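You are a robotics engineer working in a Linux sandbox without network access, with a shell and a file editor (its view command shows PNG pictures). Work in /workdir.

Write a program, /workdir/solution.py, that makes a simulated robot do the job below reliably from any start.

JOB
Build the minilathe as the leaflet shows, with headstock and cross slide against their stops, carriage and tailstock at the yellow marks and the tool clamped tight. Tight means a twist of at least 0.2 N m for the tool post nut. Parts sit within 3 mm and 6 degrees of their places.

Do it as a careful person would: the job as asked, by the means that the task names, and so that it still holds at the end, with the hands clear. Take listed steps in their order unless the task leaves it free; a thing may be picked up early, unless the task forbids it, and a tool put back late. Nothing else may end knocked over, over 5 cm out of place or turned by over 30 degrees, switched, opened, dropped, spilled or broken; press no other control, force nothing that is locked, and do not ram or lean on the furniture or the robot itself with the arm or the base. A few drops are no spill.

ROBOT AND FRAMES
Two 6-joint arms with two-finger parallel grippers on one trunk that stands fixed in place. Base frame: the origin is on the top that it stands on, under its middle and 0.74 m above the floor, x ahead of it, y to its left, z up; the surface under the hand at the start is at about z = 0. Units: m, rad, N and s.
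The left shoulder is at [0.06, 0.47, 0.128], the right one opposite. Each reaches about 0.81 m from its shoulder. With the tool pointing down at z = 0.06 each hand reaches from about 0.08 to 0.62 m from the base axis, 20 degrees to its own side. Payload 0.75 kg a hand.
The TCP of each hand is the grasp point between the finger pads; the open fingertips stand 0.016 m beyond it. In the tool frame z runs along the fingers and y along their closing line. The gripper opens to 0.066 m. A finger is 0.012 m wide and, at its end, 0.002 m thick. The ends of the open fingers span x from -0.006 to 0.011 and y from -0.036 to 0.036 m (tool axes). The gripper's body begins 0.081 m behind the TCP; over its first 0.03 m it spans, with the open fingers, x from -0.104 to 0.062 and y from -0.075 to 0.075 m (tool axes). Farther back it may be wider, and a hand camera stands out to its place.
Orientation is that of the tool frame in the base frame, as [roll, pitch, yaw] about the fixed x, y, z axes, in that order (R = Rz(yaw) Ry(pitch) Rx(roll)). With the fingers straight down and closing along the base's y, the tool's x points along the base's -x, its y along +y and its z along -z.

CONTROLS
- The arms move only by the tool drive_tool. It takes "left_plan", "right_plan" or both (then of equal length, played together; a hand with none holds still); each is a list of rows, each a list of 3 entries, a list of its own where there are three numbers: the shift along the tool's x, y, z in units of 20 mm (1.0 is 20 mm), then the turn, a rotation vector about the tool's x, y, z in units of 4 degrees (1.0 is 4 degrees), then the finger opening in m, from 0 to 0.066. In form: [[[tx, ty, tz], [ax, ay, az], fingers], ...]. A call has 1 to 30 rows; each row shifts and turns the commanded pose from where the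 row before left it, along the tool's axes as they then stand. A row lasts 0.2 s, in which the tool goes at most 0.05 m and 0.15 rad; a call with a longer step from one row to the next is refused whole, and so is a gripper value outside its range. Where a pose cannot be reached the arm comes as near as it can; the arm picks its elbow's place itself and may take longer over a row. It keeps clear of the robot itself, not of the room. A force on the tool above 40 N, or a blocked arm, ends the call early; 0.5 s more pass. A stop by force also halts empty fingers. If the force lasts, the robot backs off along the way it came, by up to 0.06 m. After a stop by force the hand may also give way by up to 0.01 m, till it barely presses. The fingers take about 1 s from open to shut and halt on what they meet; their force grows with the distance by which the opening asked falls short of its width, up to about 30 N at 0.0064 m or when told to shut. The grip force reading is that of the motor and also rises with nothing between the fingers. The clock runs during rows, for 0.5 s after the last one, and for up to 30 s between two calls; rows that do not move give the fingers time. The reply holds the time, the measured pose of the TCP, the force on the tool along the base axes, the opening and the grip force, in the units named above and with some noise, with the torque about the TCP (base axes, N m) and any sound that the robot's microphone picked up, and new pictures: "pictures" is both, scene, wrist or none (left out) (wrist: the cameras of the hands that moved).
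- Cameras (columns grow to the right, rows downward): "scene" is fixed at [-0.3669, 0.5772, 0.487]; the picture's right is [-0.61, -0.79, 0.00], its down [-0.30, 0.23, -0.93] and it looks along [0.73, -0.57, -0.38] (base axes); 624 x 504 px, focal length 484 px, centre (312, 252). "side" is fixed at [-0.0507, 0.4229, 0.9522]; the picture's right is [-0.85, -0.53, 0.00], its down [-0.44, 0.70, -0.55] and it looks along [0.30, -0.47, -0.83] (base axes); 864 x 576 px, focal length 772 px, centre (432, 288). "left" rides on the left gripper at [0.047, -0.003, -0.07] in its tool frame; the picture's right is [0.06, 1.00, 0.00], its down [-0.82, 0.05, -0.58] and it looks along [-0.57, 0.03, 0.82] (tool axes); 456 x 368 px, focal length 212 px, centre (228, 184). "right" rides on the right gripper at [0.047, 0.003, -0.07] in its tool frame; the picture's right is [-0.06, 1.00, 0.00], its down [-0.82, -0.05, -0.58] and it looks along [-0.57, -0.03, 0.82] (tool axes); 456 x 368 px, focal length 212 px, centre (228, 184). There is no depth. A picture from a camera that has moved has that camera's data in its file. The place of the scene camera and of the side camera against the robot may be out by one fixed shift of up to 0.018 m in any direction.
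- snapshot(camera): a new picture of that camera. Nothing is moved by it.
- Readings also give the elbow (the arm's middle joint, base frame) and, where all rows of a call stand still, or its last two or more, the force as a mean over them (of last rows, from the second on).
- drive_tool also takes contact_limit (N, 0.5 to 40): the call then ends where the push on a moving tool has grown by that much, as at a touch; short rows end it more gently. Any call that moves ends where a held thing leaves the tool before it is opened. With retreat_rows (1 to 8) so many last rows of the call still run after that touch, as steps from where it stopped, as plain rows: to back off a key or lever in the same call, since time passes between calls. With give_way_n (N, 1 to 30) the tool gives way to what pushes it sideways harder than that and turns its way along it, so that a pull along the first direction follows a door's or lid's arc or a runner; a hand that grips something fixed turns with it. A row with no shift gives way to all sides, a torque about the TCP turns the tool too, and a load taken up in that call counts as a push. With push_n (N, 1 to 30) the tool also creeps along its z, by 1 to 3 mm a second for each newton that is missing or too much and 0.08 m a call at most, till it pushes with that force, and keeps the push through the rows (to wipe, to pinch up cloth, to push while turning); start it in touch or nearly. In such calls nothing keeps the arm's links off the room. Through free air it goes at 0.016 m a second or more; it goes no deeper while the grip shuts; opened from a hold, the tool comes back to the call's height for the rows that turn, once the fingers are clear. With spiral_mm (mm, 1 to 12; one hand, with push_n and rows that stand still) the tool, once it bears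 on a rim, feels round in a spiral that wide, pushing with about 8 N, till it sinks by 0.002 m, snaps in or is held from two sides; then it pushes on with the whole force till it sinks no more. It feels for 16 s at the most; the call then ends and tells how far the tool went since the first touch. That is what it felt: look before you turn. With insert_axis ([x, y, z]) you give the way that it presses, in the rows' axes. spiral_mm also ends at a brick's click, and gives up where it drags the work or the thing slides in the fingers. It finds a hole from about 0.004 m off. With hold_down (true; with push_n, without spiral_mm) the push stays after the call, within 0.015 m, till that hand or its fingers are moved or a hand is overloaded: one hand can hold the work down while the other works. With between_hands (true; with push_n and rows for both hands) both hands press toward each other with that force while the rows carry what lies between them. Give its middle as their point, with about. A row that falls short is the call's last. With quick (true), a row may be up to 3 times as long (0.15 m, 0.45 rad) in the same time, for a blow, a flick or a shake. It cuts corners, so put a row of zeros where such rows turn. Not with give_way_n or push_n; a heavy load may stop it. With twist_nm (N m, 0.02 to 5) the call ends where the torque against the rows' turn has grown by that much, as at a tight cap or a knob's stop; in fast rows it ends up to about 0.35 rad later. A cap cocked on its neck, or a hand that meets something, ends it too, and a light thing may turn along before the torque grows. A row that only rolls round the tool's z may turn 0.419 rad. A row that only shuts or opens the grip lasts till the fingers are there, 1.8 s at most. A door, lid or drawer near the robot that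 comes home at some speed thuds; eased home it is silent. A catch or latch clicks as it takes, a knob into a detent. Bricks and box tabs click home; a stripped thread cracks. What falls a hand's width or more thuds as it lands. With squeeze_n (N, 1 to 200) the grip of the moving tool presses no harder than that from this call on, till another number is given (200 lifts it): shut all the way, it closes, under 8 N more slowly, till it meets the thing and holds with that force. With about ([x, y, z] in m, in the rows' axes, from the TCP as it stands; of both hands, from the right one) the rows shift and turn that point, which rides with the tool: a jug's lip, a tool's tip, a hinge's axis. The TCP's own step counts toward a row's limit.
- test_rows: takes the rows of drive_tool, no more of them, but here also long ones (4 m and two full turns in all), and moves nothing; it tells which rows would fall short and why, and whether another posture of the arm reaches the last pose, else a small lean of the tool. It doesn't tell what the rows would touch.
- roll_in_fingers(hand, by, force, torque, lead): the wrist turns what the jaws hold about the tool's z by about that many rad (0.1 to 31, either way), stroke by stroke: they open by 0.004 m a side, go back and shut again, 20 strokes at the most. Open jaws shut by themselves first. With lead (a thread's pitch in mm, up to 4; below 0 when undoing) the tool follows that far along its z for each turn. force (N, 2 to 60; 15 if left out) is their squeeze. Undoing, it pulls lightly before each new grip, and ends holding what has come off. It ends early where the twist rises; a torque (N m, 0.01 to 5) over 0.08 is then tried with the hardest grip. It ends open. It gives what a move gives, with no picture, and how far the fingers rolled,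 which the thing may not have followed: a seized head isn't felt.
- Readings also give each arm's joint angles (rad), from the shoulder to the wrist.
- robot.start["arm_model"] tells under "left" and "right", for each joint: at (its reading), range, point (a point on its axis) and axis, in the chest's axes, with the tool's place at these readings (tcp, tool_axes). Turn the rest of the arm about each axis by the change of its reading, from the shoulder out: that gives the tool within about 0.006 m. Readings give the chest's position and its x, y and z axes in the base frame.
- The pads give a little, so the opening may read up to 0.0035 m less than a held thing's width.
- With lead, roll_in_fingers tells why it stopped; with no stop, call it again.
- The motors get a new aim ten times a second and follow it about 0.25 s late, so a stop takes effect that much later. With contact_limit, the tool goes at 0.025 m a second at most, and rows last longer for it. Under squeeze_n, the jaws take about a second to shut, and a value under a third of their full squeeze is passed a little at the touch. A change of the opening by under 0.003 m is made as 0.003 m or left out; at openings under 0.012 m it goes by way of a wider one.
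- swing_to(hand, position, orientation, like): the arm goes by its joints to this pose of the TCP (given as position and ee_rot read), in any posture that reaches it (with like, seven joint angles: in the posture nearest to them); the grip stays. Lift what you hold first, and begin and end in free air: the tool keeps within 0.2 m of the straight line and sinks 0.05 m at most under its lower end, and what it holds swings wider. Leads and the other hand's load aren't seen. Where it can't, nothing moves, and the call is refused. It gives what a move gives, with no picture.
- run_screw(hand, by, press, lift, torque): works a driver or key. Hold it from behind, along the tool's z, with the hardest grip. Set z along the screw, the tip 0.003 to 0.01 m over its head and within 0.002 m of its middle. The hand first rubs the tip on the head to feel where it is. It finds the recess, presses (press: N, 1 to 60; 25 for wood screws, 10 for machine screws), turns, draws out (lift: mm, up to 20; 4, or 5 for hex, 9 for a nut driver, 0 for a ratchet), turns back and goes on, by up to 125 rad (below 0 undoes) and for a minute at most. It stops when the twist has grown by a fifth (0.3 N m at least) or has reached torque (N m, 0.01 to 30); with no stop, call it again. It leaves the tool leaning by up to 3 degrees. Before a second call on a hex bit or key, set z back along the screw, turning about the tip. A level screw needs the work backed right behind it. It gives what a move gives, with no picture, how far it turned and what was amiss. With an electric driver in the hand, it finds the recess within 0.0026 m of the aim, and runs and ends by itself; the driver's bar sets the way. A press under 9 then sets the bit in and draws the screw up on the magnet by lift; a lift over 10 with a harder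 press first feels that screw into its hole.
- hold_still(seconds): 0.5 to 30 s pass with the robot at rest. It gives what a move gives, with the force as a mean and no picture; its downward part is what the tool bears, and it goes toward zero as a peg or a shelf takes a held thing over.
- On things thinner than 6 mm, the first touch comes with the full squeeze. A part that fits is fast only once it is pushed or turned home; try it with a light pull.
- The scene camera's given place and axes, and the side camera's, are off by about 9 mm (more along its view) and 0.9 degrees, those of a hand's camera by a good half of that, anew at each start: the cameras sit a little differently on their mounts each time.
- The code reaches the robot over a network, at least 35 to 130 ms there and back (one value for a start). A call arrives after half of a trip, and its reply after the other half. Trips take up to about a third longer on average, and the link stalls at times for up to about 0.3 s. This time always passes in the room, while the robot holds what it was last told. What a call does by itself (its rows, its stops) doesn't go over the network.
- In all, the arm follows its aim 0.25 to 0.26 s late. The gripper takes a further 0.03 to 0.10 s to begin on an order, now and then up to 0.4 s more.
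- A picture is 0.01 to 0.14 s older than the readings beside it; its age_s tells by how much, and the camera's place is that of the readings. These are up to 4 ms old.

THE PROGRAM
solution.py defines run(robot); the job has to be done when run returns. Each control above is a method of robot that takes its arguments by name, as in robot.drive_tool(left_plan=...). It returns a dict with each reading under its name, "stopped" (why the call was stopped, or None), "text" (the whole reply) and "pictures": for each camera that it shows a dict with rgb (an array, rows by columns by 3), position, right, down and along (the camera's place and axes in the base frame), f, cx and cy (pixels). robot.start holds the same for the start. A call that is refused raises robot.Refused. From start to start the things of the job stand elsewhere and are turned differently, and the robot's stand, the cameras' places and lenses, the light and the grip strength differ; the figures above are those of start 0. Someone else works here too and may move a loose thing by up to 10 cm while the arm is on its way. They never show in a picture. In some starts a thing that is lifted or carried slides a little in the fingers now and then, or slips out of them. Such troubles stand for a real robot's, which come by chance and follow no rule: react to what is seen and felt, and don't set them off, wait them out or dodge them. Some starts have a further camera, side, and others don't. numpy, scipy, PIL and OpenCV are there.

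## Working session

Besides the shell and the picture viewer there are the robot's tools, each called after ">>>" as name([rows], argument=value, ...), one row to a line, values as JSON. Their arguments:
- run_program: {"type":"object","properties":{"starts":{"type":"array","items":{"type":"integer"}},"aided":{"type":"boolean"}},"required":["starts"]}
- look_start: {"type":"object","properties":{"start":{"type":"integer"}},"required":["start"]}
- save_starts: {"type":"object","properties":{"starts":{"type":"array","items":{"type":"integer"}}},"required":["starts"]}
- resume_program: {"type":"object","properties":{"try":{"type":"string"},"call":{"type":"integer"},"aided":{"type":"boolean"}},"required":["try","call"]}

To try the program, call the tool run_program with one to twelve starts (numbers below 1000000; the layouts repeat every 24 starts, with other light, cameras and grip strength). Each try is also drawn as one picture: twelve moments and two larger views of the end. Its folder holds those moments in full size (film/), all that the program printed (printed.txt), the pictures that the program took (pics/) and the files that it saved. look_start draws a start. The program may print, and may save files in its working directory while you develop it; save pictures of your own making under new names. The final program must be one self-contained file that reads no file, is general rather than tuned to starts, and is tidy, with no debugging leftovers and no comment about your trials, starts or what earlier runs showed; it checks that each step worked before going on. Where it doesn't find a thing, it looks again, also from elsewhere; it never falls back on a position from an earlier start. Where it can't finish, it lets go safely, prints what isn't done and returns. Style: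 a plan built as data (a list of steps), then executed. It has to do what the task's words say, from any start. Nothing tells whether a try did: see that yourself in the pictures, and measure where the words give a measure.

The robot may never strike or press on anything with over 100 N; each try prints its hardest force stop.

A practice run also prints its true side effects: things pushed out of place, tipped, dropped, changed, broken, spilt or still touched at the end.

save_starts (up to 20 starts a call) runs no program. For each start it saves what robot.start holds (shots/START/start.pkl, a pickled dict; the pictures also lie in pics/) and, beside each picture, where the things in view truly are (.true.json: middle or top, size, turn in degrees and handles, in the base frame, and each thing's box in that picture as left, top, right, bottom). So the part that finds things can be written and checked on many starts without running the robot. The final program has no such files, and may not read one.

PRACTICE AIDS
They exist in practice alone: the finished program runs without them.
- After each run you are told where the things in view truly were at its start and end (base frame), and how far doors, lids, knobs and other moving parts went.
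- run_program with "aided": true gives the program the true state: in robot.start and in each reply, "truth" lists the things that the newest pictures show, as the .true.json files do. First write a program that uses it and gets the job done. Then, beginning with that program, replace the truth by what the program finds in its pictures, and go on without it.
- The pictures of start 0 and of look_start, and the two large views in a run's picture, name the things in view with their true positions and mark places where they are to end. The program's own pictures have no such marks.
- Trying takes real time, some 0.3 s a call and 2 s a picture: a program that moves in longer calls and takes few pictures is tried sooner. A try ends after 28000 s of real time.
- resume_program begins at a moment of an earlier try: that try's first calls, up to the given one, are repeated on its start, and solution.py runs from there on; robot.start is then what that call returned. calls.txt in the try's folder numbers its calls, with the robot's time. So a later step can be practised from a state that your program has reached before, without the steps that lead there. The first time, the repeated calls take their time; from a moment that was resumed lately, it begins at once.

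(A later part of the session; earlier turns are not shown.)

```bash
cd /workdir && wc -l src/*.py && cat src/a_geo.py
```

```text
  231 src/a_geo.py
  148 src/b_parts.py
  190 src/c_vis.py
  142 src/d_arm.py
  117 src/e_calib.py
  314 src/f_find.py
   99 src/g_world.py
  280 src/h_plan.py
   56 src/i_steps.py
  202 src/j_rig.py
 1779 total
"""Builds the minilathe of the leaflet with two arms and their hand cameras.

Lengths are millimetres and poses are 4 x 4 matrices throughout; only the calls to the robot use metres.
"""
from copy import copy
from dataclasses import dataclass, field
from functools import cache, cached_property
from itertools import combinations, product

import cv2
import numpy as np
from scipy.optimize import linear_sum_assignment
from scipy.sparse.csgraph import shortest_path
from scipy.spatial import cKDTree
from scipy.spatial.transform import Rotation

X, Y, Z = np.eye(3)
DEG = np.pi / 180


# ---------------------------------------------------------------- poses

def norm(v):
    return np.sqrt((np.asarray(v) ** 2).sum(-1))


def unit(v):
    return v / np.maximum(norm(v), 1e-12)[..., None]


def transposed(M):
    return np.swapaxes(M, -1, -2)


CROSS = np.cross(np.eye(3), np.eye(3)[:, None])


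def rot(vector):
    """Rotation matrices of rotation vectors."""
    angle = norm(vector)[..., None, None] + 1e-12
    K = np.tensordot(vector, CROSS, 1) / angle
    return np.eye(3) + np.sin(angle) * K + (1 - np.cos(angle)) * (K @ K)


def rotvec(T):
    """Rotation vectors of rotations or poses."""
    R = T[..., :3, :3]
    skew = (R - transposed(R))[..., (2, 0, 1), (1, 2, 0)] / 2
    cosine = (np.einsum("...ii", R) - 1) / 2
    axis = unit(skew)
    if np.any(cosine < -0.999):
        square = R + transposed(R) - 2 * cosine[..., None, None] * np.eye(3)
        longest = np.take_along_axis(square, norm(square).argmax(-1)[..., None, None], -2)[..., 0, :]
        longest = unit(longest) * np.where((longest * skew).sum(-1) < 0, -1, 1)[..., None]
        axis = np.where(cosine[..., None] < -0.999, longest, axis)
    return axis * np.arctan2(norm(skew), cosine)[..., None]


def pose(at=(0, 0, 0), R=np.eye(3)):
    T = np.zeros(np.broadcast_shapes(np.shape(at)[:-1], R.shape[:-2]) + (4, 4))
    T[..., :3, 3], T[..., :3, :3], T[..., 3, 3] = at, R, 1
    return T


def shift(x=0.0, y=0.0, z=0.0):
    return pose((x, y, z))


def turn(axis, degrees):
    return pose(R=rot(np.multiply.outer(degrees, axis * DEG)))


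def inv(T):
    R = transposed(T[..., :3, :3])
    return pose(-(R @ T[..., :3, 3:])[..., 0], R)


def apply(T, points):
    """One point or several under one pose or several."""
    at = T[..., None, :3, 3] if np.ndim(points) > 1 else T[..., :3, 3]
    return np.asarray(points, float) @ transposed(T[..., :3, :3]) + at


def nudge(T, step):
    """T shifted and turned about its own origin by a 6-vector in base axes."""
    return pose(T[..., :3, 3] + step[..., :3], rot(step[..., 3:]) @ T[..., :3, :3])


def gap(A, B):
    """The nudge that takes A to B."""
    return np.concatenate([B[..., :3, 3] - A[..., :3, 3], rotvec(B[..., :3, :3] @ transposed(A[..., :3, :3]))], -1)


def moved(T, by):
    return pose(T[..., :3, 3] + by, T[..., :3, :3])


def six(length, degrees):
    """A 6-vector of lengths and angles."""
    return np.r_[np.broadcast_to(length, 3), np.broadcast_to(degrees, 3) * DEG]


# ---------------------------------------------------------------- solids

# For each material: its usual colour; the mean and spread of its brightness, redness and blueness against the
# table's; and how often it lies outside the large smooth areas of a picture.
MATERIALS = {
    "unknown": ((120, 120, 120), (0, 0, 0), (1, 2, 2), 0.5),
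    "table": ((135, 135, 135), (-0.12, 0, 0), (0.33, 0.18, 0.18), 0.04),
    "wall": ((85, 115, 90), (-0.5, -1.1, -1.0), (0.45, 0.3, 0.3), 0.3),
    "paper": ((190, 185, 170), (0.15, 0.35, -0.6), (0.4, 0.22, 0.28), 0.8),
    "finger": ((30, 30, 30), (-1.4, 0, 0), (0.5, 0.4, 0.4), 0.5),
    "wood": ((150, 112, 68), (-0.3, 1.5, -2.0), (0.4, 0.14, 0.17), 0.4),
    "metal": ((150, 150, 150), (-0.1, 0.25, -0.35), (0.45, 0.4, 0.5), 0.9),
    "black": ((42, 42, 46), (-1.1, 0.3, 0.25), (0.5, 0.35, 0.5), 0.85),
    "hole": ((15, 15, 15), (-1.8, 0.2, 0), (0.6, 0.6, 0.6), 0.9),
    "red": ((140, 22, 26), (-1.1, 3.3, -0.2), (0.5, 0.45, 0.7), 0.7),
    "blue": ((28, 68, 150), (-0.55, -2.1, 2.45), (0.45, 0.5, 0.35), 0.8),
    "yellow": ((200, 155, 35), (-0.35, 1.5, -2.9), (0.35, 0.2, 0.4), 0.9),
    "brass": ((160, 125, 45), (-0.6, 1.45, -2.6), (0.5, 0.4, 0.4), 0.9),
    "label": ((195, 205, 185), (0.2, -0.3, -0.55), (0.4, 0.35, 0.4), 0.9),
}
MATERIAL = {name: index for index, name in enumerate(MATERIALS)}


class Solid:
    """A convex body between two polygons with equally many corners."""

    def __init__(self, material, first, second, smooth=False, edges=True):
        first, second = np.array(first, float), np.array(second, float)
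        n = len(first)
        k = np.arange(n)
        after = (k + 1) % n
        self.material, self.smooth, self.edges = MATERIAL[material], smooth, edges
        self.corners = np.r_[first, second]
        self.centre = (self.corners.min(0) + self.corners.max(0)) / 2
        self.radius = norm(self.corners - self.centre).max()
        normals = np.r_[np.cross(second[after] - first, second - first[after]),
                        [np.cross(ring - ring[0], ring[after] - ring[0]).sum(0) for ring in (first, second)]]
        on_face = np.r_[(first + second + first[after] + second[after]) / 4, [first.mean(0), second.mean(0)]]
        outward = np.sign(((on_face - self.corners.mean(0)) * normals).sum(1))
        self.normals = unit(normals) * outward[:, None]
        self.offsets = (self.corners @ self.normals.T).max(0)
        self.ends = np.r_[np.c_[k, after], np.c_[k, after] + n, np.c_[k, k + n]]
        self.sides = np.r_[np.c_[k, 0 * k + n], np.c_[k, 0 * k + n + 1], np.c_[k, (k - 1) % n]]
        self.outline_only = np.r_[np.zeros(2 * n, bool), np.full(n, smooth)]


def lift(axis, along, section):
    """3-D points of a section, given in the two other coordinates, at a place along an axis."""
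    return np.insert(np.array(section, float), "xyz".index(axis), along, axis=1)


def rectangle(u, v):
    return [(u[0], v[0]), (u[1], v[0]), (u[1], v[1]), (u[0], v[1])]


def span(half):
    return (-half, half) if np.isscalar(half) else half


def taper(material, axis, along, first, second, **options):
    """A body along an axis from one rectangle to another; a lone number stands for a span about zero."""
    return Solid(material, *(lift(axis, a, rectangle(*map(span, r))) for a, r in zip(span(along), (first, second))),
                 **options)


def box(material, x, y, z, **options):
    return taper(material, "z", z, (x, y), (x, y), **options)


def rod(material, axis, along, radius, at=(0, 0), **options):
    """A cylinder, or with two radii a cone."""
    radii = np.broadcast_to(radius, 2)
    n = 12 if radii.max() < 4.5 else 20 if radii.max() < 10 else 32
    angles = (np.arange(n) + 0.5) * 2 * np.pi / n
    circle = np.c_[np.cos(angles), np.sin(angles)] * (2 / 3 / np.cos(np.pi / n) + 1 / 3)
    return Solid(material, *(lift(axis, a, circle * r + at) for a, r in zip(span(along), radii)), smooth=True, **options)


class Shape:
    """A rigid thing made of convex solids, of which the first is its body."""

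    def __init__(self, *solids):
        self.solids = solids
        self.corners = np.concatenate([s.corners for s in solids])
        self.low, self.high = self.corners.min(0), self.corners.max(0)
        self.centre = (self.low + self.high) / 2
        self.radius = norm(self.corners - self.centre).max()
        self.body, self.round = solids[0].centre, all(s.smooth for s in solids)
        self.normals = np.concatenate([s.normals for s in solids])
        self.offsets = np.concatenate([s.offsets for s in solids])
        self.first_face = np.cumsum([0] + [len(s.normals) for s in solids])[:-1]
        first_corner = np.cumsum([0] + [len(s.corners) for s in solids])
        drawn = [i for i, s in enumerate(solids) if s.edges] or [0]
        ends = np.concatenate([solids[i].ends + first_corner[i] for i in drawn])
        along = self.corners[ends[:, 1]] - self.corners[ends[:, 0]]
        counts = np.ceil(norm(along) / 1.2).astype(int)
        edge = np.repeat(np.arange(len(ends)), counts)
        # Marks are points closely spaced along the edges, each with the piece of edge that it stands for.
        self.mark_ends = ends[edge]
        self.mark_share = np.concatenate([(np.arange(n) + 0.5) / n for n in counts])[:, None]
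        self.marks = self.corners[ends[edge, 0]] + along[edge] * self.mark_share
        self.pieces = along[edge] / counts[edge, None]
        self.sides = np.concatenate([solids[i].sides + self.first_face[i] for i in drawn])[edge]
        self.outline_only = np.concatenate([solids[i].outline_only for i in drawn])[edge]

    def distance(self, points):
        """Lower bound of the distance of points from the surface; negative inside."""
        heights = points @ self.normals.T - self.offsets
        return np.maximum.reduceat(heights, self.first_face, axis=1).min(1)

    def cast(self, eye, rays):
        """For unit rays from one point: range, normal and material of the first hit."""
        reach = np.full(len(rays), np.inf)
        normal = np.zeros((len(rays), 3))
        material = np.zeros(len(rays), int)
        for solid in self.solids:
            to_centre = solid.centre - eye
            near = np.flatnonzero(to_centre @ to_centre - (rays @ to_centre) ** 2 < solid.radius ** 2)
            if not near.size:
                continue
            slope = rays[near] @ solid.normals.T
            t = (solid.offsets - solid.normals @ eye) / np.where(slope == 0, 1e-12, slope)
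            entering = np.where(slope < 0, t, -np.inf)
            face = entering.argmax(1)
            enter = entering[np.arange(len(near)), face]
            hit = (enter > 0) & (enter < np.where(slope >= 0, t, np.inf).min(1)) & (enter < reach[near])
            near = near[hit]
            reach[near], normal[near], material[near] = enter[hit], solid.normals[face[hit]], solid.material
        return reach, normal, material
```

```bash
cd /workdir && cat src/b_parts.py src/i_steps.py
```

```text
from src.a_geo import *  # dev


# ---------------------------------------------------------------- the kit, the room and the hand
# Each part has its origin on its underside, or on the face that leads onto its shaft.
# On the bed, x runs from the headstock to the open end and the yellow marks lie at negative y.

SIDES = (-1, 1)
SPINDLE_HEIGHT = 37.7


def pin(x, y, z, radius, height):
    return [rod("metal", "z", (z, z + height), radius, (x, y)),
            rod("metal", "z", (z + height, z + height + 2.5), (radius, 0.8), (x, y), edges=False)]


def bore(axis, face, radius, at=(0, 0)):
    return rod("hole", axis, (face - 0.05, face + 0.05), radius, at)


def tee_foot(axis, first, last):
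    wide, narrow = (11, (-11.4, -5.3)), (8.3, (-11.4, -5.3))
    return [taper("metal", axis, (first + 3.5, last - 3.5), wide, wide),
            taper("metal", axis, (first, first + 3.5), narrow, wide), taper("metal", axis, (last - 3.5, last), wide, narrow),
            taper("metal", axis, (first + 2, last - 2), (5, (-5.3, 0)), (5, (-5.3, 0)), edges=False)]


def tee_slot(axis, along, half, bottom, top):
    sections = [(half, (bottom, top - 12.5))]
    sections += [((side * inner, side * half), z) for side in SIDES
                 for inner, z in ((12, (top - 12.5, top - 4.3)), (5.6, (top - 4.3, top)))]
    return [taper("black", axis, along, section, section) for section in sections]


def housing(length, width, height, groove):
    return [box("black", length, width, (0, height)), box("hole", length - 0.1, width + 0.05, groove),
            *(box("metal", (side * length, side * (length + 2.6)), width, (0, height)) for side in SIDES)]


def disc_with_hub(radius, thickness, hub, hole):
    return Shape(rod("metal", "z", (hub, hub + thickness), radius), rod("metal", "z", (0, hub), 7.85),
                 bore("z", 0, hole), bore("z", hub + thickness, hole))


def tray(x, y, *blocks):
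    """A board with blocks on it, each given by its middle, its half sizes and its top."""
    return Shape(box("wood", x, y, (0, 11.8)),
                 *(box("wood", (a - u, a + u), (b - v, b + v), (11.8, top), edges=False) for a, b, u, v, top in blocks))


SHAPES = {
    "bed": Shape(
        box("black", 155.7, 44.8, (2.3, 10)), *tee_slot("x", (-124.2, 135.9), 22.8, 10, 44),
        box("metal", (-127.7, -124.2), 22.8, (10, 51.8)), box("label", (-104, -39.9), (-39.4, -30.3), (10, 10.1)),
        *(solid for side in SIDES for x, y in ((-136.8, 35.2), (144.3, 13.1)) for solid in pin(x, side * y, 10, 2.4, 7.5)),
        *(box("yellow", (x - 22, x + 22), y, z) for x in (6.1, 96.1)
          for y, z in (((-42, -29.8), (10, 10.1)), ((-22.9, -22.8), (29.7, 41))))),
    "headstock": Shape(
        *housing(22.2, 22.7, 55.5, (24.7, 30.5)), *tee_foot("x", -22.6, 22.6),
        rod("metal", "x", (24.8, 39.8), 5.9, (0, SPINDLE_HEIGHT)), rod("metal", "x", (-40.1, -24.8), 3.85, (0, SPINDLE_HEIGHT)),
        *pin(0, -12.1, 55.5, 2.6, 7.4), *pin(0, 12.1, 55.5, 2.6, 7.4)),
    "tailstock": Shape(
        *housing(19.2, 22.7, 55.5, (24.7, 30.5)), *tee_foot("x", -19.4, 19.4),
        rod("metal", "x", (21.8, 36.4), 2.85, (0, SPINDLE_HEIGHT)), bore("x", -21.8, 5.15, (0, SPINDLE_HEIGHT))),
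    "motor": Shape(
        *housing(22.2, 21.8, 39.5, (16.6, 22.3)), rod("brass", "x", (-40.6, -30.5), 15.3, (0, 18.9)),
        box("label", 17.1, 10.1, (39.5, 39.6)), *(bore("z", 0, 3, (0, side * 12.1)) for side in SIDES)),
    "carriage": Shape(*tee_slot("y", (-39.7, 36.2), 21.85, 0, 15.7), box("metal", 21.85, (36.2, 39.7), (0, 21.7)),
                      *tee_foot("x", -21, 21)),
    "slide": Shape(
        box("metal", 17.7, 49.7, (0, 9.7)), *tee_foot("y", -22, 49.5), rod("metal", "y", (-64.7, -49.7), 2.85, (0, 4.7)),
        *pin(0, -12, 9.7, 2.85, 27.3), *(box("metal", 17.7, (y - 1.2, y + 1.2), (9.7, 12.5)) for y in (-29, 5))),
    "guard": Shape(
        box("red", (-9.4, -7.4), 27.2, (0, 130.6)), box("red", (-9.4, 11), 27.2, (128.6, 130.6)),
        *(solid for side in SIDES for solid in (
            box("red", (-9.4, 11), (side * 25.2, side * 27.2), (0, 130.6)),
            box("red", 7.85, (side * 27.2, side * 42.5), (0, 7.7)), bore("z", 7.7, 3, (0, side * 35.1))))),
    "gear": disc_with_hub(22.3, 9.9, 4.7, 4.2),
    "wheel": disc_with_hub(17.6, 9.5, 5.8, 3.25),
    "chuck": Shape(rod("metal", "z", (0, 11.2), 23.8), rod("metal", "z", (11.2, 21.3), 23.85), bore("z", 0, 6.35),
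                   rod("metal", "z", (21.3, 29), (19, 12), edges=False)),
    "centre": Shape(rod("metal", "z", (0, 28.9), 4.9), rod("metal", "z", (28.9, 41), 7.9), rod("metal", "z", (41, 53), (7.9, 0.4))),
    "post": Shape(*(box("blue", x, 14.9, (0, top)) for x, top in (
        ((-17.9, -14.6), 8.6), ((-14.6, -5.2), 3.7), ((-5.2, 7.3), 8.6), ((7.3, 17.9), 11.7))),
                  bore("z", 0, 3.2), bore("z", 8.6, 3.2)),
    "tool": Shape(box("black", 3.8, (-26.9, 18.8), (0, 7.6)), taper("brass", "y", (18.8, 26.8), (3.8, (0, 7.6)), (1.6, (4, 7.6)))),
    "ring": Shape(rod("metal", "z", (0, 7.6), 15.9), bore("z", 0, 3.25), bore("z", 7.6, 3.25)),
    "nut": Shape(rod("black", "z", (4.6, 12.6), 12.7), rod("black", "z", (0, 4.6), 6.8), bore("z", 0, 2.9), bore("z", 12.6, 2.9)),
    "stop": Shape(box("red", 6.8, 22.8, (0, 41.6)), *(bore("z", 0, 3, (0, side * 13.1)) for side in SIDES)),
    "left tray": tray(120, 100, (-49, -45, 35, 4.5, 24), (-49, -79.5, 35, 4.5, 24)),
    "right tray": tray(120, 100, *((x, y, 4.5, 21, 24) for x, y in ((-56, 51), (-23, 51), (63, 50), (96, 50), (63, -54), (96, -54))),
                       (-83, -71, 2, 2, 22), (-57, -71, 2, 2, 22), (10, -66, 9, 4, 26), (10, -37, 4, 4, 19)),
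    "back tray": tray(32, 125, *((x, 28, 2.7, 9.5, 18.5) for x in (-13, 13))),
    "leaflet": Shape(taper("paper", "z", (0, 287), ((0, 2), 211), ((128, 130), 211)),
                     taper("paper", "z", (0, 280), ((6, 195), 209), ((131, 195), 209), edges=False)),
}
# How each part can be gripped, best first: the closing line, the width, the middle of the gripped faces, and how far
# the fingertips may reach past that.
PINCHES = {
    "headstock": [(Y, 45.4, (0, 0, 32), (9,)), (X, 49.6, (0, 0, 16), (9,))],
    "tailstock": [(Y, 45.4, (0, 0, 32), (9,)), (X, 43.6, (0, 0, 18), (9,))],
    "motor": [(Y, 43.6, (-2, 0, 22), (9,)), (Z, 39.5, (-2, 0, 19.8), (9,))],
    "carriage": [(X, 43.7, (0, 0, 8), (5.5, 2)), (Z, 27.1, (0, 0, 2.2), (9,))],
    "slide": [(X, 35.4, (0, 8, 4.8), (3, 0.5)), (Y, 5.7, (0, -12, 26), (7,))],
    "guard": [(Y, 54.4, (0.8, 0, 105), (7, 3)), (Y, 54.4, (0.8, 0, 75), (7, 3))],
    "gear": [(Y, 42, (0, 0, 9.7), (8, 3))],
    "wheel": [(Y, 35, (0, 0, 10.5), (8, 3))],
    "chuck": [(Y, 47, (0, 0, 12), (8, 3))],
    "centre": [(Y, 15.8, (0, 0, 35.5), (6, 3))],
    "post": [(Y, 29.8, (2, 0, 5), (3, 0.5)), (X, 35.8, (0, 0, 4.5), (2.7, 0.5))],
    "tool": [(X, 7.6, (0, -21.5, 3.8), (3, 1.5)), (Z, 7.6, (0, -10, 3.8), (2,))],
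    "ring": [(Y, 31.8, (0, 0, 3.8), (7, 2.2))],
    "nut": [(Y, 25.4, (0, 0, 8.6), (6.5, 2.2))],
    "stop": [(Y, 45.6, (0, 0, 25), (8, 2)), (X, 13.6, (0, 0, 28), (6,)), (Z, 41.6, (0, 0, 20.8), (4.5, 1))],
}
# The axes that may point up when a part is set down on the table, best first.
RESTS = {
    "headstock": [Z, Y, -Y], "tailstock": [Z, X, Y, -Y], "motor": [Z, -X, Y, -Y], "carriage": [Z, -Y], "slide": [Z],
    "guard": [Z, X], "gear": [X, -Z], "wheel": [X, -Z], "chuck": [X, Z], "centre": [X], "post": [Z, -X, Y, -Y],
    "tool": [Z, X, -X], "ring": [Z], "nut": [Z, X], "stop": [Z, X, -X, Y, -Y],
}
# Where the trays' cradles hold their parts.
CRADLES = {
    "left tray": [("guard", shift(62.9, 61.3, 11.8) @ turn(Z, -90)), ("gear", shift(-50, 52, 32.7) @ turn(X, -90)),
                  ("chuck", shift(-8, 12.7, 34.9) @ turn(X, 90)), ("wheel", shift(-77.5, 0, 28.9) @ turn(Y, -90))],
    "right tray": [("centre", shift(10, -71.6, 27.4) @ turn(X, -90)), ("wheel", shift(-80, -4.2, 28.9) @ turn(X, 90))],
    "back tray": [("tool", shift(0.2, 28.1, 18.7) @ turn(Z, -90))],
}
# What has to be kept clear of: the walls and the other kit from the room's corner, the robot's own feet and post.
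ROOM = Shape(box("wall", (-1100, 60), (-60, 0), (0, 900)), box("wall", (0, 60), (0, 1700), (0, 900)),
             box("unknown", (-510, -270), (968, 1400), (0, 65)),
             taper("unknown", "z", (0, 300), ((-200, 0), (1020, 1500)), ((-70, 0), (1020, 1500))))
ARM_FOOT = Shape(rod("unknown", "z", (0, 22), 108), rod("unknown", "z", (22, 150), 62), box("unknown", (-200, -40), 60, (0, 70)))
TRUNK = Shape(rod("unknown", "z", (0, 125), 54), taper("unknown", "z", (125, 900), (30, 30), ((-290, -230), 30)))


def fingers(opening):
    """Both fingers in the tool's frame."""
    def across(side, inner, outer):
        return side * (opening / 2 + inner), side * (opening / 2 + outer)

    return [solid for side in SIDES for solid in (
        taper("finger", "z", (-53, 16), ((-23.6, 22.8), across(side, 5.45, 30.3)), ((-1.4, 8.3), across(side, 0, 2.15))),
        box("finger", (-23.6, 22.8), across(side, 5.45, 30.3), (-79, -53), edges=False))]


HAND = [box("finger", (-28, 22), 75, (-111, -79)), box("finger", (-104, -58), 23, (-140, -88)),
        box("finger", (-62, -20), 18, (-135, -105)), box("finger", (20, 62), 11, (-92, -68)), box("finger", 28, 28, (-200, -106))]
from src.h_plan import *  # dev


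# ---------------------------------------------------------------- the leaflet's steps

@dataclass
class Step:
    """A part goes to its seat on another along a way, which is given in the other's frame, from a depth before the seat.

    Its kind is "stop" or "mark" where it slides in a slot to one of these, "shaft" where it's pushed home sideways,
    "drop" where it's lowered, and "screw" for the nut.
    """
    part: str
    onto: str
    seat: np.ndarray
    way: np.ndarray
    depth: float
    kind: str


PLAN = [
    Step("headstock", "bed", shift(-99.3, 0, 44), -X, 260, "stop"),
    Step("gear", "headstock", shift(-25, 0, SPINDLE_HEIGHT) @ turn(Y, -90), X, 15.1, "shaft"),
    Step("chuck", "headstock", shift(25, 0, SPINDLE_HEIGHT) @ turn(Y, 90), -X, 14.8, "shaft"),
    Step("motor", "headstock", shift(0, 0, 55.9), -Z, 9.5, "drop"),
    Step("guard", "bed", shift(-136.8, 0, 10.1), -Z, 10, "drop"),
    Step("carriage", "bed", shift(6, 0, 44.1), -X, 151.8, "mark"),
    Step("slide", "carriage", shift(0, -13.8, 15.9), Y, 75.6, "stop"),
    Step("post", "slide", shift(0, -12, 9.9), -Z, 29.6, "drop"),
    Step("tool", "post", shift(-9.9, -2, 3.9), -Z, 4.8, "drop"),
    Step("ring", "post", shift(0, 0, 11.9), -Z, 17.7, "drop"),
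    Step("nut", "ring", shift(0, 0, 7.8), -Z, 9.9, "screw"),
    Step("tailstock", "bed", shift(96, 0, 44.1), -X, 61.7, "mark"),
    Step("centre", "tailstock", shift(7, 0, SPINDLE_HEIGHT) @ turn(Y, -90), X, 28.8, "shaft"),
    Step("stop", "bed", shift(144.3, 0, 10.1), -Z, 10, "drop"),
    Step("wheel", "slide", shift(0, -49.9, 4.7) @ turn(X, 90), Y, 14.8, "shaft"),
    Step("wheel", "tailstock", shift(22, 0, SPINDLE_HEIGHT) @ turn(Y, 90), -X, 14.4, "shaft"),
]
LINE_UP = 5


def seat_places(step, onto, start=None):
    """The ways onto a seat: all the way in, or in a slot also part way, from outside or from a distance in the slot."""
    first = step.depth + LINE_UP if start is None else start
    ends = [0]
    if step.kind in ("stop", "mark"):
        ends += [end for end in np.arange(step.depth - 50, 10, -35) if end < first - 20]
    places = []
    for end in ends:
        distances = np.linspace(first, end, int(abs(first - end) / 25) + 2)
        path = onto.T @ moved(step.seat, -np.outer(distances, step.way))
        if start is None:
            path = np.r_[from_above(path[0])[:-1], path]
        cost = (REGRIP_COST + end / 50) * (end > 0)
        places += [Place(path @ twin, RELEASE_GAP, cost, step.kind) for twin in symmetries(step.part)]
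    return places
```

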